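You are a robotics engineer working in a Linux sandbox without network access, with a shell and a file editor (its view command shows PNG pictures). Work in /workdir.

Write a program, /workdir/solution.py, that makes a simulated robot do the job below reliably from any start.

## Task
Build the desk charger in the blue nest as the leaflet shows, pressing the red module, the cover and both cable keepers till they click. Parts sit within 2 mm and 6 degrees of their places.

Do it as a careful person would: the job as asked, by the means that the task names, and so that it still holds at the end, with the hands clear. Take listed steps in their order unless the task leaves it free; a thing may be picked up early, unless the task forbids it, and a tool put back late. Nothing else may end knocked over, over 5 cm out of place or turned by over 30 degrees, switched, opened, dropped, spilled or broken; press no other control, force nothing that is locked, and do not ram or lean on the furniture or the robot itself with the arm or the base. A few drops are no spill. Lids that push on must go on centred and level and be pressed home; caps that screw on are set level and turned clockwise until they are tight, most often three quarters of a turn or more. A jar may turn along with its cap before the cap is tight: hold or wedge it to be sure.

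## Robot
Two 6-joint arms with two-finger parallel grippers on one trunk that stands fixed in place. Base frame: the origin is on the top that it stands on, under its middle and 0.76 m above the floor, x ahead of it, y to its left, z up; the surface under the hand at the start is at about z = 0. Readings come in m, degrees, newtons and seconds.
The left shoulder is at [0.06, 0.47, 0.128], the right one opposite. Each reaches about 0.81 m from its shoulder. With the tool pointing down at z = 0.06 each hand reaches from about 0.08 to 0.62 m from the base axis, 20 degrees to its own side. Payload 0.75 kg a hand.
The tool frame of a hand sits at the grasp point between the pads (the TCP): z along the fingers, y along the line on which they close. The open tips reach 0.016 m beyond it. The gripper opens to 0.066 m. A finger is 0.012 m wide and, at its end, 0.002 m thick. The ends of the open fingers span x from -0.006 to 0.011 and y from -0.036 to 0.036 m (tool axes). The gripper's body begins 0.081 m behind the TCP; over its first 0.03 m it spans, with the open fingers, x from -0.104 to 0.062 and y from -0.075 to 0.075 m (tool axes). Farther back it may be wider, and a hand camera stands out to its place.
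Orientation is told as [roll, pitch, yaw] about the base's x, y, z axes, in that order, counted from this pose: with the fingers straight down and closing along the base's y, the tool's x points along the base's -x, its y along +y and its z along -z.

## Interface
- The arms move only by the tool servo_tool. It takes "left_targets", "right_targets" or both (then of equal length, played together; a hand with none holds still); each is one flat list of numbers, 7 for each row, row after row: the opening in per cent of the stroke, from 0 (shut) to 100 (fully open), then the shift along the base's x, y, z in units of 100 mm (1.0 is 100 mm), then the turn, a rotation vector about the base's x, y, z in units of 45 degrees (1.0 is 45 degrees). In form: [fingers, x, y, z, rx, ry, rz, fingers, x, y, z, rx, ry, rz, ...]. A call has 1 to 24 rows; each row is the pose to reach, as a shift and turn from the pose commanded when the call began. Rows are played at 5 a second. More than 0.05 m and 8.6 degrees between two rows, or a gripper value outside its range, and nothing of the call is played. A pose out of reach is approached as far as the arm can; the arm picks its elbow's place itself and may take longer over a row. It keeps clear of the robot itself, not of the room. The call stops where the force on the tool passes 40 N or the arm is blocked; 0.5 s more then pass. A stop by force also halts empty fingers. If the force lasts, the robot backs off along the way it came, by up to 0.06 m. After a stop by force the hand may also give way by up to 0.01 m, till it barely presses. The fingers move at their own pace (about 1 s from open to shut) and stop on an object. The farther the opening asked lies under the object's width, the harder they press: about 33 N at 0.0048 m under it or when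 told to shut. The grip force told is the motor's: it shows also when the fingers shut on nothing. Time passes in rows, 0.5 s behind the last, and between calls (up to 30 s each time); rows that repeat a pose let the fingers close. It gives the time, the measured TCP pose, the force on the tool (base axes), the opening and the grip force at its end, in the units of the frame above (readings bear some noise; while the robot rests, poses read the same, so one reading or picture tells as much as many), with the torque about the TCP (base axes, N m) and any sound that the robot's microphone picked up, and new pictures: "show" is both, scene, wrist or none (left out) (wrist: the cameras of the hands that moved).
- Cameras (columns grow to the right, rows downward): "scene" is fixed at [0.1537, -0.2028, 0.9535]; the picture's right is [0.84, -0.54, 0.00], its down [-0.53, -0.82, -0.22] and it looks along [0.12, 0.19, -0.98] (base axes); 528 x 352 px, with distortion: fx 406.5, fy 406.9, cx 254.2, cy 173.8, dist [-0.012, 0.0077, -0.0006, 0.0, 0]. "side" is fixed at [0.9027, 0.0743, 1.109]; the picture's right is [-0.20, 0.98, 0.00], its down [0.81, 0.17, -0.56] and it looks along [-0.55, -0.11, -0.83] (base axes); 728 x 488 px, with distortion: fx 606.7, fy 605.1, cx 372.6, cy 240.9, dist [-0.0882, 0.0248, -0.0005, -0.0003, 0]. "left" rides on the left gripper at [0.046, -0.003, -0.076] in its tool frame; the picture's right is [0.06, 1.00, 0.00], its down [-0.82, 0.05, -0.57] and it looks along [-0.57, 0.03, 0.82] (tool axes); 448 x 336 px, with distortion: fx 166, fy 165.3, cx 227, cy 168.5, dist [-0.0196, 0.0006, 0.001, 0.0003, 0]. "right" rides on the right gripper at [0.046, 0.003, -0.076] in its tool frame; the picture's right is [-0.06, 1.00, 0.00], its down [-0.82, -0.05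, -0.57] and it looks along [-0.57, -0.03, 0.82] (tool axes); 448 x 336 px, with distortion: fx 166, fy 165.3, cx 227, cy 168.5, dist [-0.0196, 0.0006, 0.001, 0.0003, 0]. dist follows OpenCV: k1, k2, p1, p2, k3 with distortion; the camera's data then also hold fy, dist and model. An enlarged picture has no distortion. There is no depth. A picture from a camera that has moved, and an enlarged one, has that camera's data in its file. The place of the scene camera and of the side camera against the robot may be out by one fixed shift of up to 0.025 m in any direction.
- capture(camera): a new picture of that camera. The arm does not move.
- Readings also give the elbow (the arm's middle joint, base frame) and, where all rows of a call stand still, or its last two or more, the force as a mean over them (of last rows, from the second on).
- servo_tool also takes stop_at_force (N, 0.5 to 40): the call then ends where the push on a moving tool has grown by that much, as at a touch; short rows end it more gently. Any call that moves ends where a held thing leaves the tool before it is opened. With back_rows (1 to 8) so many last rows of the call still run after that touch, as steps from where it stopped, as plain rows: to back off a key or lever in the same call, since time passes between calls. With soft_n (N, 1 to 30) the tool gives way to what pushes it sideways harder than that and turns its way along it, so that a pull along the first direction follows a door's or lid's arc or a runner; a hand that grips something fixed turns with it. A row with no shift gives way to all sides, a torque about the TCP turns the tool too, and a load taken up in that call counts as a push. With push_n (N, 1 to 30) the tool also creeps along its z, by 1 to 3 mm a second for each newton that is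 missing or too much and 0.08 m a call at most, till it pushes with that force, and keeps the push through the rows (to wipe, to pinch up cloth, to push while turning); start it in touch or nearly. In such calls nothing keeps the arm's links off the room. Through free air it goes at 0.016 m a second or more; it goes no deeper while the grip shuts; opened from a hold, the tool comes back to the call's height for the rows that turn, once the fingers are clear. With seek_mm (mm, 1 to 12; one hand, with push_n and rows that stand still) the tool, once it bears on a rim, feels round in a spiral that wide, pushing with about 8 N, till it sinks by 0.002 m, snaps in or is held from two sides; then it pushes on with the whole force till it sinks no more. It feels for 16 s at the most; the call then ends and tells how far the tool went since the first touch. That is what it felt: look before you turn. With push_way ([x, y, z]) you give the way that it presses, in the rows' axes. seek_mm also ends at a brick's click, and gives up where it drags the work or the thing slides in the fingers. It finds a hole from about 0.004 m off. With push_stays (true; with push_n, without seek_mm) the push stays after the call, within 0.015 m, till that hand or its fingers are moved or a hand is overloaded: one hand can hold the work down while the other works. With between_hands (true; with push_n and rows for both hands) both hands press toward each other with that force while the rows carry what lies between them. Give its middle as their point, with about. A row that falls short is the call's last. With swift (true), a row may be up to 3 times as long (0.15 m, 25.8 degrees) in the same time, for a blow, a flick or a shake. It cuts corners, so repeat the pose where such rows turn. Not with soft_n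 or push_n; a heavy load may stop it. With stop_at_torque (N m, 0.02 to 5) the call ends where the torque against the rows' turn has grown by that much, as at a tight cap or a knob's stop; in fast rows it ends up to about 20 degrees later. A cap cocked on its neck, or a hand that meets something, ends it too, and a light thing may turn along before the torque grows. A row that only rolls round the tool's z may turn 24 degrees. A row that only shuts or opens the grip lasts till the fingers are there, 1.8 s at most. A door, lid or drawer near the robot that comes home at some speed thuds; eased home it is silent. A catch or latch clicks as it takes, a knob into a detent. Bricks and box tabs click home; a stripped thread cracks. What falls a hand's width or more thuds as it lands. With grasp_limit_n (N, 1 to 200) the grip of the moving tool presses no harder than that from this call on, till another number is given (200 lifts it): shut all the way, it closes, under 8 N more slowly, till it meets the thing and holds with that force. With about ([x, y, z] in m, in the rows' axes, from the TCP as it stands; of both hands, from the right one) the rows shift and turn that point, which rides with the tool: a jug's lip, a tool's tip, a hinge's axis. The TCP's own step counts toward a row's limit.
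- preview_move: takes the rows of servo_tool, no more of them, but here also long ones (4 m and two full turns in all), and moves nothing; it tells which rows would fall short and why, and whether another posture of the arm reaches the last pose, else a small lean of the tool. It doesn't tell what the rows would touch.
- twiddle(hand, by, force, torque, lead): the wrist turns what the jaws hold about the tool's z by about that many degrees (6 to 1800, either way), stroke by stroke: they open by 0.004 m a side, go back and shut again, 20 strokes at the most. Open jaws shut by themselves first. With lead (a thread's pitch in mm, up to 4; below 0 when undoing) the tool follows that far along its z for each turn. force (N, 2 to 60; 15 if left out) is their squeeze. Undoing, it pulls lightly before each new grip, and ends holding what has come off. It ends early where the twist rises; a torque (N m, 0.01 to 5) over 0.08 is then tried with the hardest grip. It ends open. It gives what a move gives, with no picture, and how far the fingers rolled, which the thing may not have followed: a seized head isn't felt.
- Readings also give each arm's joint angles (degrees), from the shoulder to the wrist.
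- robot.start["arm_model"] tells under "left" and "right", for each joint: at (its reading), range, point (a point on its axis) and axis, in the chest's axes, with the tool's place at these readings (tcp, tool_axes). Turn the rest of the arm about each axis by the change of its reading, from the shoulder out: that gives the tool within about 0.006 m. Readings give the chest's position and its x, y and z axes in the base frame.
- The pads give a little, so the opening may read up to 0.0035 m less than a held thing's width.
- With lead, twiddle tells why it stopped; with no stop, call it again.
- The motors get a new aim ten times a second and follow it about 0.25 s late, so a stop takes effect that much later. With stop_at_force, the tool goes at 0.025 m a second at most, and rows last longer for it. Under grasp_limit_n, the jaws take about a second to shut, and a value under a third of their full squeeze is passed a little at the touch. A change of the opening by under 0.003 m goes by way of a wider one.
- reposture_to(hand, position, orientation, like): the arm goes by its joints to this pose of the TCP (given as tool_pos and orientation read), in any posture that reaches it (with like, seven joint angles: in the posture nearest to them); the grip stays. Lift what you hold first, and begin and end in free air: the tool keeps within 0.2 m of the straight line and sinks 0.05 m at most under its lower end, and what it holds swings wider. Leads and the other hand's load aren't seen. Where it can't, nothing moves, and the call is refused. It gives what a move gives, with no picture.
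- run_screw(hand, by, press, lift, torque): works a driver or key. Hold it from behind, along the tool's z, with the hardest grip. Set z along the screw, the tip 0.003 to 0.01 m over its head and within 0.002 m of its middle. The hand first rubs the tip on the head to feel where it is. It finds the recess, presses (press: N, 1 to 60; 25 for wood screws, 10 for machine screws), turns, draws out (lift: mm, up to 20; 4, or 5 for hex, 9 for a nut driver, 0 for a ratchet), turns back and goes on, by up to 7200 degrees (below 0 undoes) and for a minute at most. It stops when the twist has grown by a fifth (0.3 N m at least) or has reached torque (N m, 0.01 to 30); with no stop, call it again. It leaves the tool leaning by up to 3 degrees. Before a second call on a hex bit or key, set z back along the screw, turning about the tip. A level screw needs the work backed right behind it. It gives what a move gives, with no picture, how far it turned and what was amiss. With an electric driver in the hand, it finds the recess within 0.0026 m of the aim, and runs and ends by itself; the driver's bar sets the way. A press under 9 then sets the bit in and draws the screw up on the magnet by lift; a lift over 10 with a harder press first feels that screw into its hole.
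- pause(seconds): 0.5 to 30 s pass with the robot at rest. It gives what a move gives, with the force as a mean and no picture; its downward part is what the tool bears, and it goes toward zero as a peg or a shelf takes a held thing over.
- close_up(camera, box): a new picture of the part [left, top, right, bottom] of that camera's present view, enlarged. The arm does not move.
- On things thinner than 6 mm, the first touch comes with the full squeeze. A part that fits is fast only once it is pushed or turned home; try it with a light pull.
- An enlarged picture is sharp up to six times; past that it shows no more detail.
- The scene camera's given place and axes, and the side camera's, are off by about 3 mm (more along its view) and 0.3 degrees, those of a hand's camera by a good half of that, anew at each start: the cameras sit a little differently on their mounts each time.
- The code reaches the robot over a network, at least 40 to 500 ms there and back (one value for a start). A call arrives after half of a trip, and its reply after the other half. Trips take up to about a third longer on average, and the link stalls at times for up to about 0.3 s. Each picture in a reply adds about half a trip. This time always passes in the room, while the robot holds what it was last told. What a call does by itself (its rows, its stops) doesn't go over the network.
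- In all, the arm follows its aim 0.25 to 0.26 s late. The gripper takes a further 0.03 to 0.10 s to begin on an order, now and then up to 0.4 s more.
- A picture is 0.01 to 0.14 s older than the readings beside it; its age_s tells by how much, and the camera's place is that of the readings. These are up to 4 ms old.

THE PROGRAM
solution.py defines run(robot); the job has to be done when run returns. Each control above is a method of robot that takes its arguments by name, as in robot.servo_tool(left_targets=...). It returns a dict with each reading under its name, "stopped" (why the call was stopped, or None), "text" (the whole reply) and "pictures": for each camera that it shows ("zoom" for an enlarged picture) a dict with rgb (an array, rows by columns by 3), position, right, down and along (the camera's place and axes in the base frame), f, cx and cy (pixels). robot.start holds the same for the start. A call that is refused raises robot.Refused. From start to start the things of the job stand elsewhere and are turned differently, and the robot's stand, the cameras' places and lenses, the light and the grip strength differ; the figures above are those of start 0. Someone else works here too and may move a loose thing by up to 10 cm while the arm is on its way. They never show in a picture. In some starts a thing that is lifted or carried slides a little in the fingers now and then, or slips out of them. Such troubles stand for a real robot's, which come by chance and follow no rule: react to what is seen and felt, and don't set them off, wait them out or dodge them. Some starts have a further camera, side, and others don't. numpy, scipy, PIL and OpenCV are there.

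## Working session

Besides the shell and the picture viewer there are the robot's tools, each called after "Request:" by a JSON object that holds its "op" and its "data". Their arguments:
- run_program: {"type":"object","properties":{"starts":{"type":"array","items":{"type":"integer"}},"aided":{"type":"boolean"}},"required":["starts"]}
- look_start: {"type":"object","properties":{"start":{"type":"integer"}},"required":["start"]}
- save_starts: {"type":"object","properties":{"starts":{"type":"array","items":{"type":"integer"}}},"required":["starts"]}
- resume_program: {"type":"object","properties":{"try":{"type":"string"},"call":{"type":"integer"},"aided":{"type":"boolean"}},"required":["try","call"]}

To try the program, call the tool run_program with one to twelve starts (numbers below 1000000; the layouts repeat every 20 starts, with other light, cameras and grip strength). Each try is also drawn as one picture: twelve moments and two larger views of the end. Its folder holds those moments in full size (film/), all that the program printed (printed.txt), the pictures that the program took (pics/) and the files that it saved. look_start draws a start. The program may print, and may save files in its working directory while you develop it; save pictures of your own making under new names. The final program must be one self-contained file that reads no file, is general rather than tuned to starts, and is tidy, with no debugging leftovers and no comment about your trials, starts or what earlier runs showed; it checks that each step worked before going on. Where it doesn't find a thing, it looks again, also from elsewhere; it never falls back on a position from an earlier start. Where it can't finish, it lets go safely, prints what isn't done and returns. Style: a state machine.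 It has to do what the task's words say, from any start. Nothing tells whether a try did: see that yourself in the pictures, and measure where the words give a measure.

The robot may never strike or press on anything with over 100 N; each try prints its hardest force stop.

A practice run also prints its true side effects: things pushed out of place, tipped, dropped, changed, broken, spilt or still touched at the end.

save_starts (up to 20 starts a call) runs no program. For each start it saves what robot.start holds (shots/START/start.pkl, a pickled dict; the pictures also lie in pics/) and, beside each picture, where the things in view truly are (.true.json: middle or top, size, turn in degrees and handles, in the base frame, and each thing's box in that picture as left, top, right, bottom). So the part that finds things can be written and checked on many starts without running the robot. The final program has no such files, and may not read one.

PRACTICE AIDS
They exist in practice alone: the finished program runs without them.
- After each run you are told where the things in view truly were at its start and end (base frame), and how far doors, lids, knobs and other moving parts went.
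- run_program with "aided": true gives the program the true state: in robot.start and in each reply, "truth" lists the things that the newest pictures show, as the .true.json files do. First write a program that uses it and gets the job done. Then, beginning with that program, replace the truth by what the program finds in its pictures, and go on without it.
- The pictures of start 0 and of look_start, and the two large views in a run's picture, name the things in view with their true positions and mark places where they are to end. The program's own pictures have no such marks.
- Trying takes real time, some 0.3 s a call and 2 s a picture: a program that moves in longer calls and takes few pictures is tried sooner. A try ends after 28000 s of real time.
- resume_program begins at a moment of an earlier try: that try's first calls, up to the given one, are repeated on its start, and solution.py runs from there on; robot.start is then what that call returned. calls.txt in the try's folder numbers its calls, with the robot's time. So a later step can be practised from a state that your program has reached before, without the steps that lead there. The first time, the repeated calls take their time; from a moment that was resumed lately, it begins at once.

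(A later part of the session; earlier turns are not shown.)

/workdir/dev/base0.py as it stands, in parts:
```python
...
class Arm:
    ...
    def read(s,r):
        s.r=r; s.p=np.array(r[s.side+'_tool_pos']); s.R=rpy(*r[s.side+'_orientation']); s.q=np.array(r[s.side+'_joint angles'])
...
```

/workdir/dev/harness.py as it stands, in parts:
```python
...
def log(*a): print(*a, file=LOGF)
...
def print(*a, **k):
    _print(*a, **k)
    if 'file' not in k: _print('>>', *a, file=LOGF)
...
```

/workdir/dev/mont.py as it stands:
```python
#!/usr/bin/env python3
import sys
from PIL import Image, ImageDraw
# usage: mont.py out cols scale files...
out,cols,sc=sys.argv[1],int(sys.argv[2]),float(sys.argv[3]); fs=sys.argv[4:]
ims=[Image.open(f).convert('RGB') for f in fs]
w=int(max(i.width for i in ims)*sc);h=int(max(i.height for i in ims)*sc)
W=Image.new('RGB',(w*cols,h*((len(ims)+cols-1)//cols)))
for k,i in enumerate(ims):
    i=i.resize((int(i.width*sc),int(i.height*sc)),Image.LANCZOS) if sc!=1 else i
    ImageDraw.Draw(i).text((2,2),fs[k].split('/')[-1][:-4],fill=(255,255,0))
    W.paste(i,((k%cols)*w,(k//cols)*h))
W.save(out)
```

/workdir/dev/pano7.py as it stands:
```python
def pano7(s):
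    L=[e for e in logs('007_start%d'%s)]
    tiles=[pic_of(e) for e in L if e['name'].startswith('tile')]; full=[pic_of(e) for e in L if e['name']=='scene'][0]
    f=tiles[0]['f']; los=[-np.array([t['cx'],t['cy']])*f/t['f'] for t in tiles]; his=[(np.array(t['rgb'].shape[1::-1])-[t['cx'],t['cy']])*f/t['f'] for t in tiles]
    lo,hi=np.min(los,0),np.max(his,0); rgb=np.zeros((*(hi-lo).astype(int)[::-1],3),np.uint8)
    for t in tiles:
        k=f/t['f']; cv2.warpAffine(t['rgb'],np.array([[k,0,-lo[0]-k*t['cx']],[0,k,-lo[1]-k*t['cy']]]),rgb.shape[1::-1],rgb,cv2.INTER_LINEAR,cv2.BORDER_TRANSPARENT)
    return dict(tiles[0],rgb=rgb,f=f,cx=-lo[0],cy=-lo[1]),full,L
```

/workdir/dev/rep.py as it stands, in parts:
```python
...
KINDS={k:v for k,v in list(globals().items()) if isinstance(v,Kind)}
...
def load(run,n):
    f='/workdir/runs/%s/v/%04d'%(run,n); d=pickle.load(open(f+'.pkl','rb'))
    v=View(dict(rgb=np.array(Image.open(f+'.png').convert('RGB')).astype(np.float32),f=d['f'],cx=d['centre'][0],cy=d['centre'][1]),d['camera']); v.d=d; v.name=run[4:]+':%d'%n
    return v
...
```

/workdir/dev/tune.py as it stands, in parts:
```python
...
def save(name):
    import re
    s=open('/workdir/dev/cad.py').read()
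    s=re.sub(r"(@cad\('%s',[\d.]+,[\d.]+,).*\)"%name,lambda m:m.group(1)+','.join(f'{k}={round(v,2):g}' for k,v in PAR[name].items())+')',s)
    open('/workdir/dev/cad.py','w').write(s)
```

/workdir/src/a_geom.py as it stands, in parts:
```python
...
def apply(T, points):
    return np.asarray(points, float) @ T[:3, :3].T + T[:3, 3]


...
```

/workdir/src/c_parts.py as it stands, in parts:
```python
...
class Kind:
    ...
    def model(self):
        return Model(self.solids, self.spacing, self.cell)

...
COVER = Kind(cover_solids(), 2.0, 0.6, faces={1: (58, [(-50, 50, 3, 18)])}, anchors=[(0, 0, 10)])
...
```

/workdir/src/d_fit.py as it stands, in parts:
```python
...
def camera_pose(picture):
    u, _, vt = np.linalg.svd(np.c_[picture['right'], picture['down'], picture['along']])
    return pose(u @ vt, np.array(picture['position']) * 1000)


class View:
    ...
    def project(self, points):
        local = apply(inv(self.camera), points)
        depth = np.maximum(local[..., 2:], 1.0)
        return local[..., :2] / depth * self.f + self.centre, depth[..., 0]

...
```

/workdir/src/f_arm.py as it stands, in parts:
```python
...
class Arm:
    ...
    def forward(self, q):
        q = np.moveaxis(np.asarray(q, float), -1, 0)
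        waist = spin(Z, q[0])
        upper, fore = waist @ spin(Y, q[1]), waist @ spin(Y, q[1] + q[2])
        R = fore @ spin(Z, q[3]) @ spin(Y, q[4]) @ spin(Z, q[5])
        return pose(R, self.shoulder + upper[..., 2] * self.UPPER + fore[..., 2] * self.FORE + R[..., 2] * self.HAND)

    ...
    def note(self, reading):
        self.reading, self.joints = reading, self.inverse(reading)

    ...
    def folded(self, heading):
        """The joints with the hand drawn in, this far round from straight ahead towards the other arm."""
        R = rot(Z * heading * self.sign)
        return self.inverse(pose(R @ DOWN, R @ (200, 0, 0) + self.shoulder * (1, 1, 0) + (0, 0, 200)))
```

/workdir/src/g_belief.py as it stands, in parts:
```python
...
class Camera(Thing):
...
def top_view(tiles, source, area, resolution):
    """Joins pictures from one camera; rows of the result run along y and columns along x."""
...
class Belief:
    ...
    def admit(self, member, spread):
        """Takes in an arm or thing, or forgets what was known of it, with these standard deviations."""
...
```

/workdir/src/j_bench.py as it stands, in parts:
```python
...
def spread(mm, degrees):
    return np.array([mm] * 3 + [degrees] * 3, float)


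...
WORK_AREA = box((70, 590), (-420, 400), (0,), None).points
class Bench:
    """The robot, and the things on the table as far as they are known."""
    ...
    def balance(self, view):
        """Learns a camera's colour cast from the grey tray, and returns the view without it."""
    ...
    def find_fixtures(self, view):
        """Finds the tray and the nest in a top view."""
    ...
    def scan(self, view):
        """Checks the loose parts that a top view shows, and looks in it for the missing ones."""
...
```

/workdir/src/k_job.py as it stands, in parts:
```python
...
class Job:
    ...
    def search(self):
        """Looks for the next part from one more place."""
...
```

View /tmp/m.png

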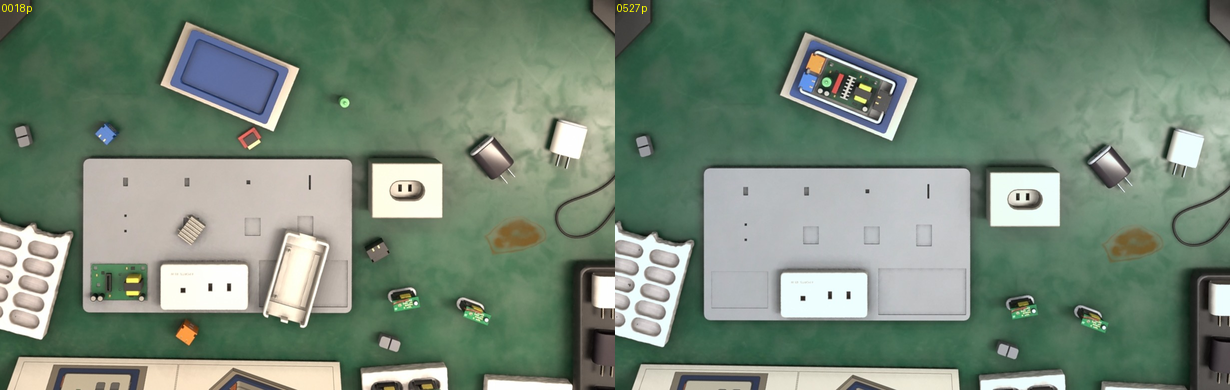

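```bash
cd /workdir; cat dev/t_scan.py dev/lab.py; ls runs/023_start105 | head; ls runs/023_start105/pics | head -30; ls runs | head -60 | tr '\n' ' '; df -h /workdir | tail -1
```

```text
exec(open('/workdir/dev/t_pano.py').read())
old=recognise; LOG=[]
def recognise(view,kind,place,*a):
    r=old(view,kind,place,*a); LOG.extend((kind,place,x) for x in r[:1]); return r
ALL=[]
for s in map(int,sys.argv[1:]):
    b,v,e=bench_for(s); t0=time.time(); LOG.clear()
    b.find_fixtures(v); v=b.balance(v); b.scan(v); out=[]
    off=b.nest.middle-np.array(e['truth']['assembly nest'][0]['centre'])*1000; off[2]=0
    for p in b.parts:
        k=p.kind; t=min(e['truth'][NM[k]],key=lambda t:np.linalg.norm(np.array(t['centre'])*1000-p.middle+off))
        d=np.linalg.norm(np.array(t['centre'])*1000-p.middle+off); per=360/len(k.twins)
        dy=(yaw_of(p.pose)-t['yaw']+180*(k is INLET)+per/2)%per-per/2; dt=tilt_of(p.pose)-t['tilt']
        if d>4.5 or abs(dt)>12 or (t['tilt']<45 and abs(dy)>12): out.append('%s d%.0f y%.0f t%.0f/%.0f'%(NM[k][:9],d,dy,tilt_of(p.pose),t['tilt']))
    for k,pl,r in LOG:
        if k is not TRAY: ALL.append((NM[k],min(np.linalg.norm((np.array(t['centre'])*1000-pl+off)[:2]) for t in e['truth'][NM[k]])<14,r.score,r.support,r.colour))
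    print(s,'%.0fs n%d'%(time.time()-t0,len(LOG)),'MISSING' if b.missing else '',[NM[p.kind] for p in b.missing] or '','; '.join(out),flush=True)
pickle.dump(ALL,open('/tmp/all%s.pkl'%sys.argv[1],'wb'))
import sys,pickle,glob,time,json,os
from PIL import Image
import numpy as np
np.set_printoptions(precision=3,suppress=True,linewidth=170)
def src(*names):
    return ''.join(open(f).read() for f in sorted(glob.glob('/workdir/src/*.py')) if not names or os.path.basename(f)[0] in names)
def logs(pat):
    out=[]
    for d in sorted(glob.glob('/workdir/runs/'+pat)):
        if not os.path.exists(d+'/log.pkl'): continue
        for e in pickle.load(open(d+'/log.pkl','rb')):
            e['dir']=d; e['run']=os.path.basename(d); out.append(e)
    return out
def pic_of(e):
    return dict(e['cam'],rgb=np.array(Image.open(f"{e['dir']}/{e['name']}.png").convert('RGB')))
def sheet(ims,cols,out='/workdir/pics/z.png'):
    h=max(i.shape[0] for i in ims); w=max(i.shape[1] for i in ims)
    W=np.zeros((h*((len(ims)+cols-1)//cols),w*cols,3),np.uint8)
    for k,i in enumerate(ims): W[k//cols*h:k//cols*h+i.shape[0],k%cols*w:k%cols*w+i.shape[1]]=i
    Image.fromarray(W).save(out)
def draw(view,model,T,label='',k=1,base=None):
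    import cv2
    g=sys.modules['__main__'].__dict__
    im=np.clip(view.rgb,0,255).astype(np.uint8) if base is None else base
    if k!=1 and base is None: im=cv2.resize(im,None,fx=k,fy=k,interpolation=cv2.INTER_CUBIC)
    c=g['Contour'](view,model,T,3000)
    if len(c.index)>3:
        c.lay(T); c.search(4); s=c.support()
        for p,v in zip((c.pixels+0.5)*k-0.5,s):
            x,y=int(round(p[0])),int(round(p[1]))
            if 0<=x<im.shape[1] and 0<=y<im.shape[0]: im[y,x]=(0,255,255) if v>0.35 else (255,0,255)
    if label: cv2.putText(im,label,(3,12),0,0.4,(255,255,0))
    return im
def ortho(view,T,z,xr,yr,s,grid=10):
    import cv2
    g=sys.modules['__main__'].__dict__
    xs=np.arange(-xr*s,xr*s+1)/s; ys=-np.arange(-yr*s,yr*s+1)/s
    Xg,Yg=np.meshgrid(xs,ys)
    uv=view.project(g['apply'](T,np.dstack([Xg,Yg,0*Xg+z])))[0].astype('f4')
    im=np.clip(cv2.remap(view.rgb,uv,None,cv2.INTER_CUBIC),0,255).astype(np.uint8)
    for x in range(-(xr//grid)*grid,xr+1,grid):
        im[::4,int((x+xr)*s)]=(255,0,0); cv2.putText(im,str(x),(int((x+xr)*s)+1,10),0,0.33,(255,255,0))
    for y in range(-(yr//grid)*grid,yr+1,grid):
        im[int((yr-y)*s),::4]=(255,0,0); cv2.putText(im,str(y),(1,int((yr-y)*s)-1),0,0.33,(255,255,0))
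    return im
def truth_pose(t):
    g=sys.modules['__main__'].__dict__
    return g['pose'](g['rot']([0,0,t['yaw']]),np.array(t['centre'])*1000)
calls.txt
film
film.png
log.txt
moves.txt
pics
printed.txt
solution.py
v
000_left.json
000_left.png
000_right.json
000_right.png
000_scene.json
000_scene.png
000_side.json
000_side.png
009_zoom.json
009_zoom.png
010_zoom.json
010_zoom.png
011_zoom.json
011_zoom.png
012_zoom.json
012_zoom.png
013_zoom.json
013_zoom.png
014_zoom.json
014_zoom.png
015_zoom.json
015_zoom.png
016_zoom.json
016_zoom.png
017_zoom.json
017_zoom.png
018_zoom.json
018_zoom.png
019_zoom.json
019_zoom.png
003_start0 004_start1 005_start1 006_start1 007_start0 007_start14 007_start3 007_start8 008_start0 008_start3 009_start0 009_start7 010_start3 011_start0 011_start7 012_start3 012_start7 013_start7 014_start7 015_start2 015_start3 016_start2 016_start3 016_start7 016_start9 017_start9 018_start3 018_start9 019_start1 019_start3 019_start5 019_start9 020_start20 020_start21 020_start22 020_start23 020_start24 020_start25 020_start26 020_start27 020_start28 020_start29 021_start30 021_start31 021_start32 021_start33 021_start34 021_start35 021_start36 021_start37 021_start38 021_start39 022_start1 022_start2 022_start5 022_start6 023_start100 023_start101 023_start103 023_start105 /dev/vda        252G  3.3G   78G   5% /
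```

```bash
cd /workdir; cat dev/t_pano.py; cat runs/023_start105/pics/009_zoom.json | head -c 700; echo; cat runs/023_start105/calls.txt | sed -n '5,22p' | cut -c1-160; ls runs/023_start105/pics | wc -l; ls runs/023_start105/pics | tail -3
```

```text
import sys; sys.path.insert(0,'/workdir/dev')
from lab import *
exec(src())
TN = {'lower housing': HOUSING, 'main board': BOARD, 'light guide': GUIDE, 'cooling block': COOLER, 'control module': MODULE, 'mains inlet': INLET,
      'orange port block': ORANGE_PORT, 'blue port block': BLUE_PORT, 'top cover': COVER, 'cable keeper': KEEPER, 'assembly nest': NEST, 'kit tray': TRAY}
NM={v:k for k,v in TN.items()}
AREA=np.c_[outline((70, 590), (-420, 380)), np.zeros(4)]
def get(s):
    d=glob.glob('/workdir/runs/02[01]_start%d'%s)[0]; e=pickle.load(open(d+'/pano.pkl','rb'))
    e['rgb']=np.array(Image.open(d+'/pano.png'))
    cam=Camera('scene',e,e['camera'])
    return cam,e
class FR:
    start=pickle.load(open('/workdir/shots/0/start.pkl','rb'))
def bench_for(s):
    if s<20:
        exec(open('/workdir/dev/pano7.py').read(),globals()); e,full,L=pano7(s); e['camera']=camera_pose(e); cam=Camera('scene',e,e['camera']); e['truth']={}
        for t in json.load(open('/workdir/shots/%d/pics/000_scene.true.json'%s))['things']: e['truth'].setdefault(t['name'],[]).append(t)
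    else: cam,e=get(s)
    b=Bench(FR); b.overheads=[cam]; b.belief.admit(cam,spread(15,.3))
    for a in b.arms: a.note(a.forward(a.folded(150)))
    return b,top_view([e],cam,WORK_AREA,1.5),e
{"position": [0.1214, -0.0426, 1.0016], "right": [-0.3332, -0.9429, 0.0], "down": [-0.9278, 0.3279, -0.1777], "along": [0.1676, -0.0592, -0.9841], "f": 1520.2, "cx": 842.4, "cy": 534.6, "age_s": 0.046}
5 12.9 s servo_tool
6 14.1 s servo_tool
7 14.3 s close_up
8 14.5 s close_up
9 14.8 s close_up
10 15.0 s close_up
11 15.2 s close_up
12 15.5 s close_up
13 15.7 s close_up
14 16.0 s close_up
15 16.2 s close_up
16 16.4 s close_up
17 16.6 s close_up
18 16.9 s close_up
19 23.8 s servo_tool
20 24.0 s close_up
21 24.9 s close_up
22 27.6 s servo_tool
1348
994_zoom.png
997_zoom.json
997_zoom.png
```

```bash
cd /workdir; cat >> dev/rep.py <<'E'
class FR:
    start=pickle.load(open('/workdir/shots/0/start.pkl','rb'))
def tiles_of(run,last):
    """the overhead tiles of the panorama that ended with call `last`"""
    d='/workdir/runs/'+run+'/pics/'; out=[]
    ns=sorted(int(os.path.basename(f).split('_')[0]) for f in glob.glob(d+'*_zoom.json'))
    groups=[]
    for n in ns:
        e=json.load(open(d+'%03d_zoom.json'%n))
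        if e['position'][2]>0.7:
            e['n']=n
            if groups and groups[-1][-1]['n']==n-1 and groups[-1][-1]['position']==e['position']: groups[-1].append(e)
            else: groups.append([e])
    g=min(groups,key=lambda g:abs(g[-1]['n']-last))
    for e in g: e['rgb']=np.array(Image.open(d+'%03d_zoom.png'%e['n']).convert('RGB')).astype(np.float32)
    return g
def bench_of(run,last=0):
    g=tiles_of(run,last); cam=Camera('scene',g[0],camera_pose(g[0]))
    b=Bench(FR); b.overheads=[cam]; b.belief.admit(cam,spread(15,.3))
    for a in b.arms: a.note(a.forward(a.folded(150)))
    return b,top_view(g,cam,WORK_AREA,1.5)
NM={id(v):k for k,v in KINDS.items()}
E
cat > /tmp/t1.py <<'E'
exec(open('/workdir/dev/rep.py').read())
b,v=bench_of('023_start105')
b.find_fixtures(v); v=b.balance(v)
old=recognise
def recognise(view,kind,place,*a):
    r=old(view,kind,place,*a)
    if kind is COVER: print(place,[(apply(s.T,kind.model.middle).round(),round(s.score,2),round(s.support,2),round(s.colour,2)) for s in r[:2]])
    return r
oo=Bench.offers
def offers(s,view,kind,strange):
    r=oo(s,view,kind,strange)
    if kind is COVER:
        print([(round(a,2),apply(T,kind.model.middle).round()) for a,_,T in r]); Image.fromarray(strange.astype(np.uint8)*255).save('/tmp/s.png')
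    return r
Bench.offers=offers
b.scan(v)
print(b.tray.middle)
for p in [(452,-138),(452,-15),(400,-138),(436,-356)]:
    px=v.project(np.array([p[0]-15,p[1]+30,20.]))[0].astype(int); print(p,v.rgb[px[1],px[0]])
E
export OMP_NUM_THREADS=1 OPENBLAS_NUM_THREADS=1; python /tmp/t1.py
```

```text
[ 442.94 -144.79   10.5 ] [(array([ 439., -144.,   22.]), np.float64(0.3), np.float64(0.73), np.float64(0.7)), (array([ 439., -143.,   22.]), np.float64(0.21), np.float64(0.64), np.float64(0.7))]
[ 420.9  -359.57   10.5 ] [(array([ 425., -362.,   10.]), np.float64(0.1), np.float64(0.45), np.float64(0.84)), (array([ 421., -361.,    9.]), np.float64(0.09), np.float64(0.45), np.float64(0.83))]
[432.82 -23.    10.5 ] [(array([428., -24.,  22.]), np.float64(0.3), np.float64(0.59), np.float64(0.98)), (array([428., -24.,  21.]), np.float64(0.29), np.float64(0.57), np.float64(0.98))]
[312.75 103.91  10.5 ] [(array([314., 104.,   9.]), np.float64(0.04), np.float64(0.4), np.float64(0.83)), (array([314., 103.,   8.]), np.float64(0.01), np.float64(0.37), np.float64(0.84))]
[382.11 103.9   10.5 ] [(array([385., 103.,   9.]), np.float64(-0.11), np.float64(0.33), np.float64(0.68)), (array([385., 103.,   9.]), np.float64(-0.12), np.float64(0.33), np.float64(0.67))]
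[574.91 117.41  10.5 ] [(array([580., 117.,   8.]), np.float64(0.17), np.float64(0.8), np.float64(0.63)), (array([580., 117.,   7.]), np.float64(0.16), np.float64(0.79), np.float64(0.61))]
[304.27  -9.46  10.5 ] [(array([306., -10.,  23.]), np.float64(0.12), np.float64(0.38), np.float64(1.0)), (array([306.,  -9.,  23.]), np.float64(0.11), np.float64(0.37), np.float64(1.0))]
[(np.float64(0.32), array([ 439., -144.,   22.])), (np.float64(0.23), array([ 439., -143.,   22.])), (np.float64(0.18), array([ 425., -362.,   10.])), (np.float64(0.2), array([ 421., -361.,    9.])), (np.float64(0.43), array([428., -24.,  22.])), (np.float64(0.41), array([428., -24.,  21.])), (np.float64(-0.11), array([314., 104.,   9.])), (np.float64(-0.14), array([314., 103.,   8.])), (np.float64(-0.16), array([385., 103.,   9.])), (np.float64(-0.16), array([385., 103.,   9.])), (np.float64(0.17), array([580., 117.,   8.])), (np.float64(0.16), array([580., 117.,   7.])), (np.float64(0.07), array([306., -10.,  23.])), (np.float64(0.06), array([306.,  -9.,  23.]))]
[ 378.53 -127.97    6.  ]
(452, -138) [237.76 254.55 269.01]
(452, -15) [164.31 165.92 167.16]
(400, -138) [187.71 192.45 197.08]
(436, -356) [66.19 74.89 64.96]
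```

```bash
cd /workdir; sed -n '1235,1700p' runs/023_start105/log.txt | grep -v "^     mv" | sed -E 's/ +/ /g; s/\[ /[/g' | cut -c1-140 | head -120
```

```text
STATE 852 top cover find t=1601 real=2205
 adopt 0857 COVER [451.84 -138.62 19.76] yaw -89.8 tilt 0.9 sup [0.66 0.7 ] z [18.78 19.84]
 misfit [-72. 258.19 -28.07 -1.85 0.5 22.3 ]
STATE 857 top cover choose t=1620 real=2218
 plan 0.61 right w 58 final lean 15/15 tip [0.78 -0. 7.1 ] goal [185.27 -107.99 34.43]
STATE 857 top cover pick t=1620 real=2218
 track 0859 COVER OK sup [0.83 0.86] inn [0.73 0.05 -1.52 -0.47 -0.18 -0.03] z 2.6
 track 0870 COVER OK sup [0.8 0.8] inn [0.45 -0.64 -0.34 -0.56 -0.16 -0.18] z 2.1
STATE 870 top cover carry t=1642 real=2237
STATE 871 top cover align t=1646 real=2241
 track 0872 COVER OK sup [0.83 0.83] inn [0.08 -0.12 0.03 0.07 -0.3 0.03] z 0.9
 track 0874 COVER OK sup [0.78 0.78] inn [0.05 -0.04 0. -0.01 -0.28 0.05] z 0.5
 track 0874 NEST OK sup [0.81 0.82] inn [-1.23 0.67 0.47 -0.65 -0.97 0.4 ] z 2.8
 track 0874 HOUSING OK sup [0.49] inn [0.3 -0.06 -0.67 -0.23 0.27 0.16] z 2.4
 track 0874 BOARD NO sup [0.3] inn [0.17 0.71 -0.06 -0.54 0.66 0.34] z -1.0
 track 0876 COVER OK sup [0.83 0.83] inn [0.03 -0.03 -0.03 -0.02 -0.08 0. ] z 0.2
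 track 0876 NEST OK sup [0.71 0.75] inn [-0.72 0.93 -0.1 -0.26 -0.12 0.87] z 4.0
 track 0876 HOUSING OK sup [0.45] inn [0.83 -0.26 -0.16 -0.24 0.06 -0.29] z 2.8
 track 0876 BOARD OK sup [0.48] inn [1. 0.39 0.27 0.7 -0.95 0.19] z 4.3
 track 0879 COVER OK sup [0.73 0.73] inn [0.13 0.06 -0.16 0.19 -0.79 0.14] z 2.3
 track 0879 NEST OK sup [0.94 0.94] inn [0.27 -0.2 -1.08 -0.16 0.13 -0.25] z 3.4
STATE 879 top cover insert t=1656 real=2257
 misfit [0.3 -0.02 6.51 0.02 0.15 0.05]
STATE 882 top cover insert t=1662 real=2265
 misfit [-0.53 -0.23 6.28 0.02 0.35 0.04]
STATE 885 top cover insert t=1667 real=2272
 misfit [-0.67 0.46 6.28 0.02 0.25 0.14]
 track 0889 COVER OK sup [0.75 0.76] inn [0.16 -0.11 -0.04 -0.43 -0.43 -0.01] z 1.1
 track 0889 NEST OK sup [0.85 0.86] inn [0.04 -0.1 -0.48 -0.06 0.31 -0.2 ] z 2.1
 misfit [-0.9 -0.23 6.21 0.36 0.13 0.18]
STATE 889 top cover insert t=1672 real=2280
 misfit [-0.26 0.22 6.26 -0.14 0.34 0.06]
STATE 892 top cover insert t=1678 real=2288
 misfit [0.01 -0.65 6.39 -0.14 0.24 0.06]
STATE 895 top cover insert t=1683 real=2295
 misfit [0.64 0.44 6.46 -0.14 0.23 -0.13]
 track 0898 COVER OK sup [0.7 0.71] inn [0.33 -0.07 0.22 -0.57 -0.42 0.14] z 1.7
 track 0898 NEST OK sup [0.95 0.95] inn [0.19 0.09 -0.13 -0.06 0.11 -0.16] z 1.6
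 misfit [-0.05 -0.24 6.62 0.15 -0.04 0.07]
STATE 899 top cover align t=1689 real=2306
 track 0901 COVER OK sup [0.84 0.84] inn [-0.36 -0.04 -0.09 0.27 0.72 -0.16] z 2.1
 track 0903 COVER OK sup [0.74 0.74] inn [-0.17 0.01 -0.03 0.22 0.52 -0.08] z 1.3
 track 0903 NEST OK sup [0.8 0.81] inn [-1.12 0.25 0.61 -0.49 -0.8 0.39] z 3.2
 track 0903 HOUSING OK sup [0.43] inn [0.43 0.52 -0.44 0.01 0.13 -0.11] z 1.7
 track 0903 BOARD NO sup [0.25] inn [-0.09 0.96 0.2 -0.59 0.77 1.28] z -1.0
 track 0905 COVER OK sup [0.83 0.83] inn [-0.19 -0. -0.02 0.16 0.29 -0.03] z 1.2
 track 0905 NEST OK sup [0.73 0.76] inn [-1.09 0.87 0.28 -0.31 -0.25 1.02] z 4.2
 track 0905 HOUSING OK sup [0.44] inn [0.67 -0.23 -0.32 -0.17 0.05 -0.2 ] z 1.6
 track 0905 BOARD OK sup [0.52] inn [0.75 0.09 0. 0.11 -0.71 -0.28] z 1.5
 track 0908 COVER OK sup [0.78 0.78] inn [-0.27 0.21 0.16 0.01 0.56 -0.05] z 2.3
 track 0908 NEST OK sup [0.96 0.96] inn [0.82 -0.39 -0.28 0.22 -0.05 -0.26] z 3.1
STATE 908 top cover insert t=1702 real=2323
 misfit [-0.31 -0.34 6.48 -0.15 0.2 0.02]
STATE 910 top cover insert t=1706 real=2329
 misfit [-0.65 -0.67 6.35 -0.15 0.4 0.02]
STATE 913 top cover insert t=1711 real=2337
 misfit [0.09 -0.47 6.58 -0.05 0.2 0.05]
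 track 0917 COVER OK sup [0.73 0.73] inn [0.28 -0.12 0.02 -0.47 -0.44 0.1 ] z 1.6
 track 0917 NEST OK sup [0.94 0.96] inn [-0.12 0.22 -0.36 -0.03 0.11 -0.21] z 2.2
 misfit [-0.11 -1.04 6.45 0.3 0.05 0.19]
STATE 917 top cover insert t=1716 real=2345
 misfit [-1.04 0.35 6.48 -0.06 0.16 0.01]
STATE 920 top cover insert t=1722 real=2352
 misfit [-0.15 1.86 6.54 -0.16 0.17 -0.01]
STATE 923 top cover insert t=1727 real=2360
 misfit [0.89 -0.4 6.58 -0.16 0.17 -0.01]
 track 0926 COVER OK sup [0.72 0.72] inn [0.28 -0.13 0.11 -0.68 -0.22 -0.02] z 1.6
 track 0926 NEST OK sup [0.96 0.96] inn [0.14 0.18 -0.16 -0.04 0.12 -0.12] z 1.1
 misfit [0.48 -0.65 6.72 0.1 -0.19 0.08]
STATE 927 top cover align t=1734 real=2371
 track 0929 COVER OK sup [0.83 0.83] inn [-0.46 -0.01 -0.1 0.63 0.84 -0.11] z 2.7
 track 0931 COVER OK sup [0.74 0.74] inn [-0.26 0.02 -0.01 0.47 0.77 -0.15] z 1.7
 track 0931 NEST OK sup [0.77 0.79] inn [-1.08 0.24 0.83 -0.49 -0.71 0.32] z 3.4
 track 0931 HOUSING NO sup [0.39] inn [0.01 0.49 -0.2 0.29 -0.03 -0.3 ] z -1.0
 track 0931 BOARD NO sup [0.22] inn [-0.48 1.84 -0.97 0.4 -0.15 -0.95] z -1.0
 track 0933 COVER OK sup [0.82 0.82] inn [-0.19 -0.02 -0.05 0.24 0.33 -0.02] z 1.4
 track 0933 NEST OK sup [0.7 0.76] inn [-1.21 0.74 0.55 -0.31 -0.29 1.03] z 4.1
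 track 0933 HOUSING OK sup [0.41] inn [0.66 0.01 -0.35 -0.15 -0.06 -0.23] z 1.1
 track 0933 BOARD OK sup [0.55] inn [0.55 0.28 0.13 0.06 -0.4 -0.96] z 1.7
 track 0936 COVER OK sup [0.71 0.7 ] inn [-0.05 0.09 -0.2 0.27 -0.35 0.2 ] z 2.1
 track 0936 NEST OK sup [0.97 0.96] inn [0.74 -0.25 -0.61 0.14 -0.17 -0.24] z 3.3
STATE 936 top cover insert t=1746 real=2387
 misfit [-0.91 0.68 6.2 -0.03 0.22 0. ]
STATE 938 top cover insert t=1751 real=2393
 misfit [-1.32 0.62 6.21 -0.03 0.22 0. ]
STATE 941 top cover insert t=1756 real=2400
 misfit [1.01 0.47 6.3 -0.13 0.22 -0.02]
 track 0944 COVER OK sup [0.77 0.77] inn [-0.01 0.01 -0.2 -0.05 -0.26 0.1 ] z 0.7
 track 0944 NEST OK sup [0.7 0.75] inn [0.06 0.8 -0.48 0.01 0.07 -0.17] z 2.2
 misfit [0.87 -0.33 6.22 0.03 0.31 0.11]
STATE 944 top cover insert t=1760 real=2407
 misfit [0.09 -0.3 6.21 -0.24 0.05 0.04]
STATE 947 top cover insert t=1766 real=2415
 misfit [1.02 1.05 6.16 -0.24 0.15 -0.06]
STATE 950 top cover insert t=1771 real=2423
 misfit [-0.52 0.38 6.38 -0.05 0.14 -0.02]
 track 0954 COVER OK sup [0.77 0.77] inn [-0.01 0.01 0.07 0.01 0.05 0.06] z 0.2
 track 0954 NEST OK sup [0.75 0.75] inn [-0.14 -0.36 -0.27 -0.15 -0.22 -0.13] z 1.7
 misfit [-0.93 -0.36 6.52 -0.12 0.24 0.09]
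STATE 955 top cover align t=1779 real=2435
 track 0957 COVER OK sup [0.84 0.84] inn [-0.18 -0.05 0.11 0.08 0.74 -0.22] z 1.6
 track 0959 COVER OK sup [0.75 0.75] inn [-0.07 -0.02 0.1 0.1 0.44 -0.15] z 1.2
 track 0959 NEST OK sup [0.84 0.85] inn [-1.01 0.29 0.6 -0.46 -1.27 0.1 ] z 3.5
 track 0959 HOUSING OK sup [0.4] inn [-0.22 0.48 0.1 0.08 -0.17 0.15] z 1.1
 track 0959 BOARD NO sup [0.18] inn [-0.12 0.62 -0.82 0.91 0.25 -2.12] z -1.0
 track 0961 COVER OK sup [0.85 0.84] inn [-0.12 -0.01 0.07 0.07 0.32 -0.06] z 0.9
 track 0961 NEST OK sup [0.7 0.74] inn [-1. 1.09 0.5 -0.25 -0.26 0.99] z 4.4
 track 0961 HOUSING OK sup [0.52] inn [0.34 -0.63 -0.51 -0.54 0.15 -0.48] z 1.8
 track 0961 BOARD OK sup [0.56] inn [-0.23 -0.06 -0.02 0.47 -0.38 0.91] z 1.2
 track 0964 COVER OK sup [0.76 0.76] inn [-0.09 0.21 0.13 -0.19 -0.06 -0.04] z 2.0
 track 0964 NEST OK sup [0.93 0.93] inn [0.7 -0.27 -0.59 0.11 -0.15 -0.12] z 2.9
STATE 964 top cover insert t=1791 real=2452
 misfit [-0.41 0.91 6.09 -0.06 0.2 -0.11]
STATE 967 top cover insert t=1796 real=2460
 misfit [0.8 -0.63 6.43 -0.06 0.11 -0.01]
STATE 970 top cover insert t=1802 real=2468
 misfit [0.35 -1.36 6.45 -0.06 0.11 -0.01]
 track 0973 COVER OK sup [0.66 0.7 ] inn [-0.15 0.12 0.19 -0.32 0.16 -0.08] z 1.2
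 track 0973 NEST OK sup [0.92 0.93] inn [0.03 0.02 -0.33 0.09 -0.01 -0.06] z 1.2
 misfit [0.28 -2.36 6.96 -0.11 -0.08 -0.07]
```

```bash
cd /workdir; cat > dev/pecks.py <<'E'
import sys,glob,re,os
pat,name=sys.argv[1],sys.argv[2]
for d in sorted(glob.glob('/workdir/runs/'+pat)):
    if not os.path.exists(d+'/log.txt'): continue
    out=[];st=None;first=False
    for l in open(d+'/log.txt'):
        if l.startswith('STATE'):
            st=l; first=True
            if name in l and (' align ' in l): out.append('|')
            if name in l and (' pick ' in l): out.append('P')
            if name in l and (' press ' in l): out.append('PRESS')
        elif st and name in st and ' insert ' in st:
            if 'misfit' in l and first:
                v=[float(x) for x in re.search(r'\[(.*?)\]',l).group(1).split()]; out.append('(%.1f %.1f %.1f)'%tuple(v[:3])); first=False
            if 'SOUND' in l: out.append('SNAP')
    if out: print(os.path.basename(d)[:],' '.join(out))
E
python dev/pecks.py '02[23]*' 'top cover' | cut -c1-900
```

```text
022_start2 P | P | P | P | P | P | P | P | P | P | P |
022_start6 P | P | (0.4 -0.8 6.2) P | (-0.6 -1.7 6.8) SNAP
023_start101 P | (0.2 -0.6 6.8) (1.2 0.1 6.7) (0.2 0.8 6.5) (0.8 -0.2 6.5) (0.2 -0.2 6.4) (0.4 -0.1 6.6) | (0.3 0.8 6.1) (-0.4 0.7 6.6) (0.6 0.1 6.5) (-1.7 -0.9 6.3) (-0.0 -0.2 6.6) (-1.2 0.2 6.7) | (-0.2 -1.0 6.3) (-0.7 -0.6 6.3) (-0.2 0.7 6.2) (2.2 -0.4 6.4) (1.9 -1.2 6.5) (0.6 -0.1 6.3) | (0.5 -0.3 6.0) (-1.7 0.4 6.1) (-0.3 -1.4 6.0) (-1.2 1.1 6.0) (1.1 -0.6 5.8) (-1.2 -0.0 6.2) P | (0.7 0.5 6.3) (1.2 0.4 6.4) (1.2 0.7 6.4) (0.3 0.8 6.3) (-0.1 -0.6 3.6) PRESS
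023_start103 P | (-0.3 0.3 7.2) (0.0 0.6 4.1) SNAP
023_start105 P P P P P P P P P | (0.3 -0.0 6.5) (-0.5 -0.2 6.3) (-0.7 0.5 6.3) (-0.3 0.2 6.3) (0.0 -0.7 6.4) (0.6 0.4 6.5) | (-0.3 -0.3 6.5) (-0.7 -0.7 6.3) (0.1 -0.5 6.6) (-1.0 0.3 6.5) (-0.1 1.9 6.5) (0.9 -0.4 6.6) | (-0.9 0.7 6.2) (-1.3 0.6 6.2) (1.0 0.5 6.3) (0.1 -0.3 6.2) (1.0 1.1 6.2) (-0.5 0.4 6.4) | (-0.4 0.9 6.1) (0.8 -0.6 6.4) (0.3 -1.4 6.5) (-0.7 1.8 6.5) (1.2 0.7 6.6) (-0.8 -0.9 6.2) P | (-0.7 -0.6 5.7) (-0.5 -0.1 5.5) (-0.9 0.1 5.6) (-2.3 -0.4 5.9) (-0.4 -0.1 5.6) (-0.5 -0.5 5.4) | (-0.3 -0.6 5.7) (-0.7 -0.4 5.8) (-0.8 -0.4 5.7) (-0.1 0.5 5.8) (-0.8 0.2 4.5) PRESS P | (-8.5 -1.8 3.5)
023_start108 P | (-1.3 -2.1 7.0) (-1.0 -1.7 2.3) SNAP
```

```bash
cd /workdir; ls runs/023_start105/v/ | sed -n '/^08[7-9].*o.png/p' | tr '\n' ' '; python dev/mont.py /tmp/m.png 3 1.3 runs/023_start105/v/{0874,0876,0879,0889,0851,0849}.png 2>&1 | tail -1; ls runs/023_start105/v/ | grep '^08[2-5].*pkl' | tr '\n' ' '
```

```text
0870o.png 0872o.png 0874o.png 0876o.png 0879o.png 0889o.png 0898o.png FileNotFoundError: [Errno 2] No such file or directory: 'runs/023_start105/v/0851.png'
0836.pkl 0838.pkl 0855.pkl 0857.pkl 0859.pkl 
```

```bash
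cd /workdir; ls runs/023_start105/v/ | grep '^0[3-7].*pkl' | tr '\n' ' ' | tail -c 600; python dev/mont.py /tmp/m.png 3 1.2 runs/023_start105/v/{0874,0876,0879,0889,0772,0769}.png 2>&1 | tail -1
```

```text
3.pkl 0495.pkl 0497.pkl 0500.pkl 0502.pkl 0504.pkl 0506.pkl 0529.pkl 0531.pkl 0533.pkl 0535.pkl 0538.pkl 0540.pkl 0543.pkl 0545.pkl 0569.pkl 0571.pkl 0573.pkl 0575.pkl 0578.pkl 0580.pkl 0582.pkl 0587.pkl 0609.pkl 0611.pkl 0613.pkl 0615.pkl 0618.pkl 0620.pkl 0623.pkl 0625.pkl 0649.pkl 0651.pkl 0653.pkl 0655.pkl 0658.pkl 0660.pkl 0662.pkl 0667.pkl 0684.pkl 0686.pkl 0688.pkl 0691.pkl 0693.pkl 0696.pkl 0698.pkl 0700.pkl 0705.pkl 0730.pkl 0732.pkl 0734.pkl 0737.pkl 0739.pkl 0741.pkl 0744.pkl 0753.pkl 0755.pkl 0757.pkl 0763.pkl 0768.pkl 0770.pkl 0772.pkl 0774.pkl 0777.pkl 0779.pkl 0781.pkl 0783.pkl FileNotFoundError: [Errno 2] No such file or directory: 'runs/023_start105/v/0769.png'
```

```bash
cd /workdir; python dev/mont.py /tmp/m.png 3 1.2 runs/023_start105/v/{0874,0876,0879,0768,0770,0772}.png 2>&1 | tail -1
```

```text
(no output)
```

View /tmp/m.png

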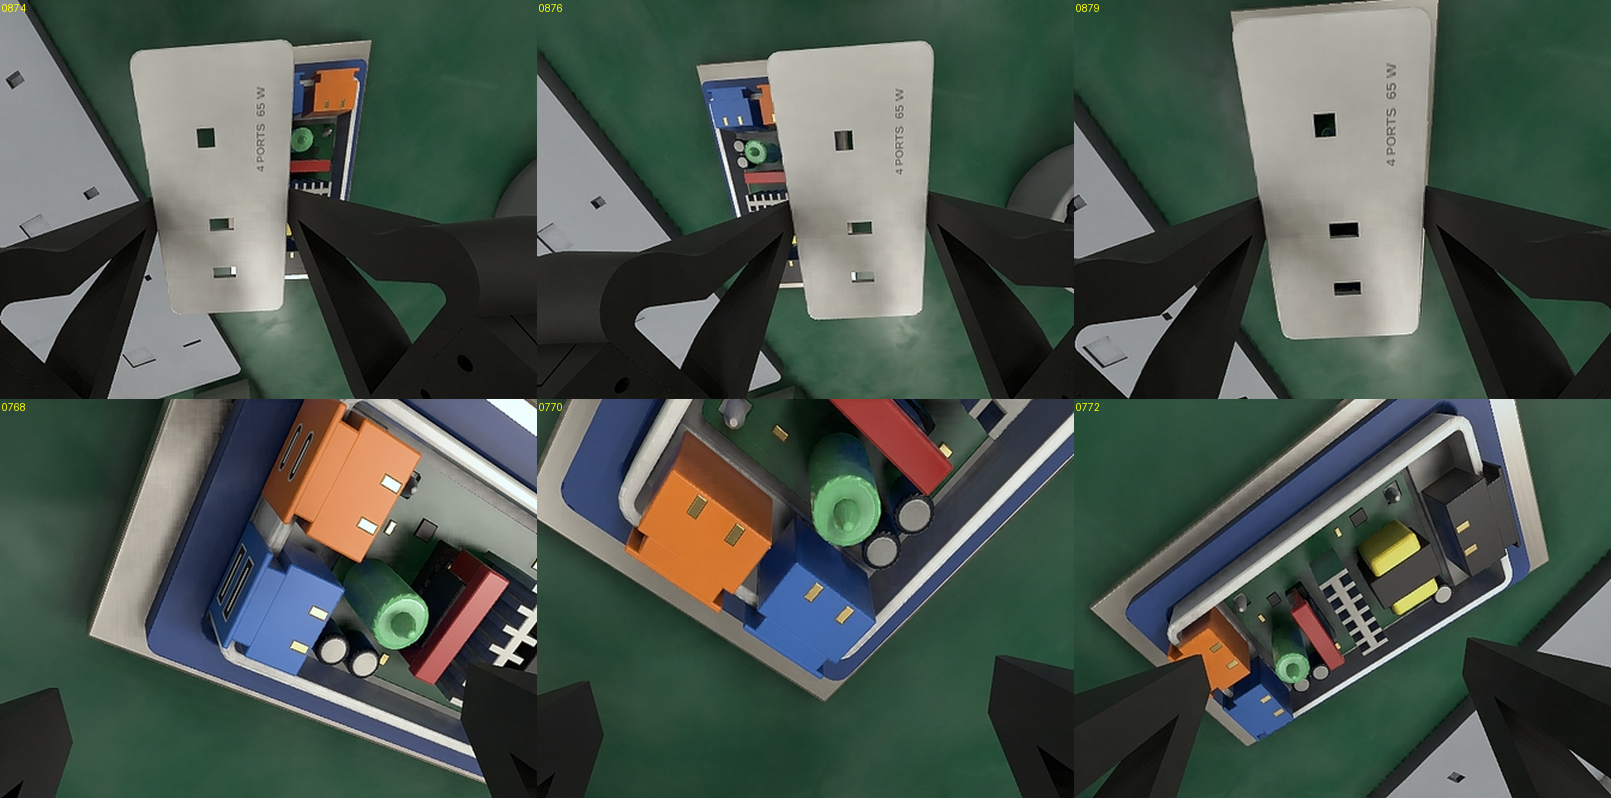

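```bash
cd /workdir; grep -l "seek_mm\|push_n" runs/*/solution.py dev/*.py | tr '\n' ' '; echo; grep -n "top cover" runs/022_start6/log.txt | tail -12; awk '/top cover insert/{c++} c>=2' runs/022_start6/log.txt | sed -E 's/ +/ /g; s/\[ /[/g' | cut -c1-140 | head -20;  awk '/top cover insert/{c++} c>=1' runs/023_start108/log.txt | sed -E 's/ +/ /g; s/\[ /[/g' | cut -c1-140 | head -24
```

```text
runs/015_start2/solution.py runs/015_start3/solution.py runs/016_start2/solution.py runs/016_start3/solution.py runs/016_start7/solution.py runs/016_start9/solution.py runs/017_start9/solution.py runs/018_start3/solution.py runs/018_start9/solution.py runs/019_start1/solution.py runs/019_start3/solution.py runs/019_start5/solution.py runs/019_start9/solution.py runs/020_start20/solution.py runs/020_start21/solution.py runs/020_start22/solution.py runs/020_start23/solution.py runs/020_start24/solution.py runs/020_start25/solution.py runs/020_start26/solution.py runs/020_start27/solution.py runs/020_start28/solution.py runs/020_start29/solution.py runs/021_start30/solution.py runs/021_start31/solution.py runs/021_start32/solution.py runs/021_start33/solution.py runs/021_start34/solution.py runs/021_start35/solution.py runs/021_start36/solution.py runs/021_start37/solution.py runs/021_start38/solution.py runs/021_start39/solution.py 
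891:STATE 621 top cover carry t=1161 real=2227
893:STATE 623 top cover put_down t=1170 real=2248
899:STATE 629 top cover review t=1179 real=2270
905:STATE 644 top cover inspect t=1195 real=2305
936:STATE 651 top cover find t=1214 real=2337
941:STATE 656 top cover choose t=1224 real=2355
943:STATE 656 top cover pick t=1224 real=2355
956:STATE 669 top cover carry t=1242 real=2389
958:STATE 671 top cover align t=1248 real=2404
964:STATE 674 top cover insert t=1251 real=2415
1077:STATE 750 top cover check t=1379 real=2891
1086:STATE 754 top cover accept t=1385 real=2903
STATE 674 top cover insert t=1251 real=2415
 mv 675 l cont to [188.7 124.06 66.95] miss [-0.18 -0.63 1.81] F [0.2 -0.1 1.8] w 57.4
 mv 676 l free to [188.7 123.86 67.04] miss [-0.18 -0.83 1.9 ] F [-1.1 5.2 -0.8] w 57.4
 mv 677 l cont to [189.09 123.16 66.83] miss [0.19 -1.54 7.69] F [-3.3 4.1 11.8] w 57.4
 misfit [-0.57 -1.66 6.8 -0.73 0. 0.06]
 mv 678 l cont to [189.29 122.87 67.03] miss [0.41 -1.83 1.89] F [-0.1 -1.3 2.9] w 57.4
 mv 679 l free to [189.29 122.87 67.03] miss [0.41 -1.83 1.89] F [0.7 1.8 4.1] w 57.4
 mv 680 l cont to [189.28 122.87 66.72] miss [0.38 -1.83 7.58] F [-2.7 6.4 11.5] w 57.4
 misfit [-0.61 -2.03 6.69 -0.83 0.21 -0.04]
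 mv 681 l cont to [189.49 122.66 67.03] miss [0.61 -2.03 1.89] F [-1.1 0. 1.9] w 57.4
 mv 682 l free to [189.39 122.87 67.03] miss [0.51 -1.83 1.89] F [-0.5 -2. 2.1] w 57.4
 mv 683 l cont to [189.28 122.26 66.63] miss [0.39 -2.44 7.48] F [-0.4 -2.4 13.9] w 57.4
 misfit [-0.87 -2.56 6.6 -0.83 0.11 -0.04]
 track 0684 COVER OK sup [0.81 0.81] inn [-0.4 0.46 -0.1 0.66 0.88 -0.15] z 2.7
 track 0684 NEST OK sup [0.92 0.93] inn [-0. 0.12 -0.35 -0.28 -0.36 -0.15] z 1.3
 misfit [-0.92 -2.38 6.47 -0.12 0.59 -0.19]
 mv 685 l cont to [189.1 124.36 67.3 ] miss [0.26 -0.25 2.08] F [-1. 4. 0.4] w 57.4
 mv 686 l free to [189.51 123.66 67.02] miss [0.67 -0.95 1.8 ] F [-1.9 3.9 1.5] w 57.4
 mv 687 l cont to [189.6 123.06 66.5 ] miss [0.75 -1.56 7.28] F [-1.5 3.9 11.7] w 57.4
 misfit [-0.13 -1.93 6.39 -0.67 0.13 0.1 ]
STATE 482 top cover insert t=894 real=1456
 mv 483 l cont to [181.28 88.27 64.54] miss [-1.1 0.63 -0.69] F [-1.7 5.1 -1.9] w 57.8
 mv 484 l free to [182.08 86.69 66.02] miss [-0.29 -0.96 0.79] F [1.2 -1.8 -0.6] w 57.8
 mv 485 l cont to [181.89 85.37 63.09] miss [-0.51 -2.33 3.86] F [2.4 -5.5 5.6] w 57.8
 misfit [-1.29 -2.06 6.97 -0.42 0.06 -0.1 ]
STATE 485 top cover insert t=899 real=1462
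 mv 486 l cont to [181.88 85.79 67.3 ] miss [-0.5 -1.86 2.07] F [0.9 -4.9 0.7] w 57.8
 mv 487 l free to [181.68 88.08 64.24] miss [-0.7 0.43 -0.99] F [0.3 0.6 -0.9] w 57.8
 mv 488 l cont to [182.08 85.75 58.39] miss [-0.31 -1.95 -0.84] F [2.9 -9.3 0.8] w 57.8
 misfit [-1. -1.74 2.27 -0.12 0.07 0. ]
 SOUND 489 {'heard': 'snap'}
 mv 489 l cont to [182.28 86.25 56.37] miss [-0.12 -1.49 1.24] F [-1.7 4.2 -0.6] w 57.8
 mv 491 l cont to [182.26 87.91 70.71] miss [-0.92 1.34 2.16] F [-2.1 6.9 -0.6] w 62.7
 mv 492 l free to [181.94 87.9 88.79] miss [-0.32 -0.02 2.08] F [-1.2 4.1 -1.4] w 62.7
STATE 492 top cover check t=910 real=1476
 mv 493 l free to [206.48 98.22 133.99] miss [0.63 1.97 1.06] F [-2.4 4.8 -2.9] w 65.4
 track 0494 NEST OK sup [0.79 0.79] inn [0.33 -0.14 0.05 -0.07 -0.04 -0.02] z 0.7
 track 0494 HOUSING NO sup [0.81] inn [-1.62 0.15 0.43 -1.56 -0.68 -0.35] z 5.6
 track 0494 COVER OK sup [0.8 0.8] inn [0.71 1.38 0.27 0.46 0.29 -0.16] z 2.0
 mv 495 l free to [171.42 108.52 133.63] miss [-0.4 -0.34 0.61] F [0.5 0.2 -0.4] w 65.4
 track 0496 NEST OK sup [0.73 0.72] inn [0.16 -0.31 0.52 -0.34 -0.09 0.1 ] z 1.4
 track 0496 HOUSING NO sup [0.7] inn [0.27 -0.95 0.6 -2.22 -1.02 -0.18] z 5.5
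 track 0496 COVER OK sup [0.79 0.79] inn [-0.63 0.24 0.06 -0.8 0.02 -0.13] z 2.7
 misfit [-0.01 -0.34 -0.01 -0.32 0.47 -0.26]
```

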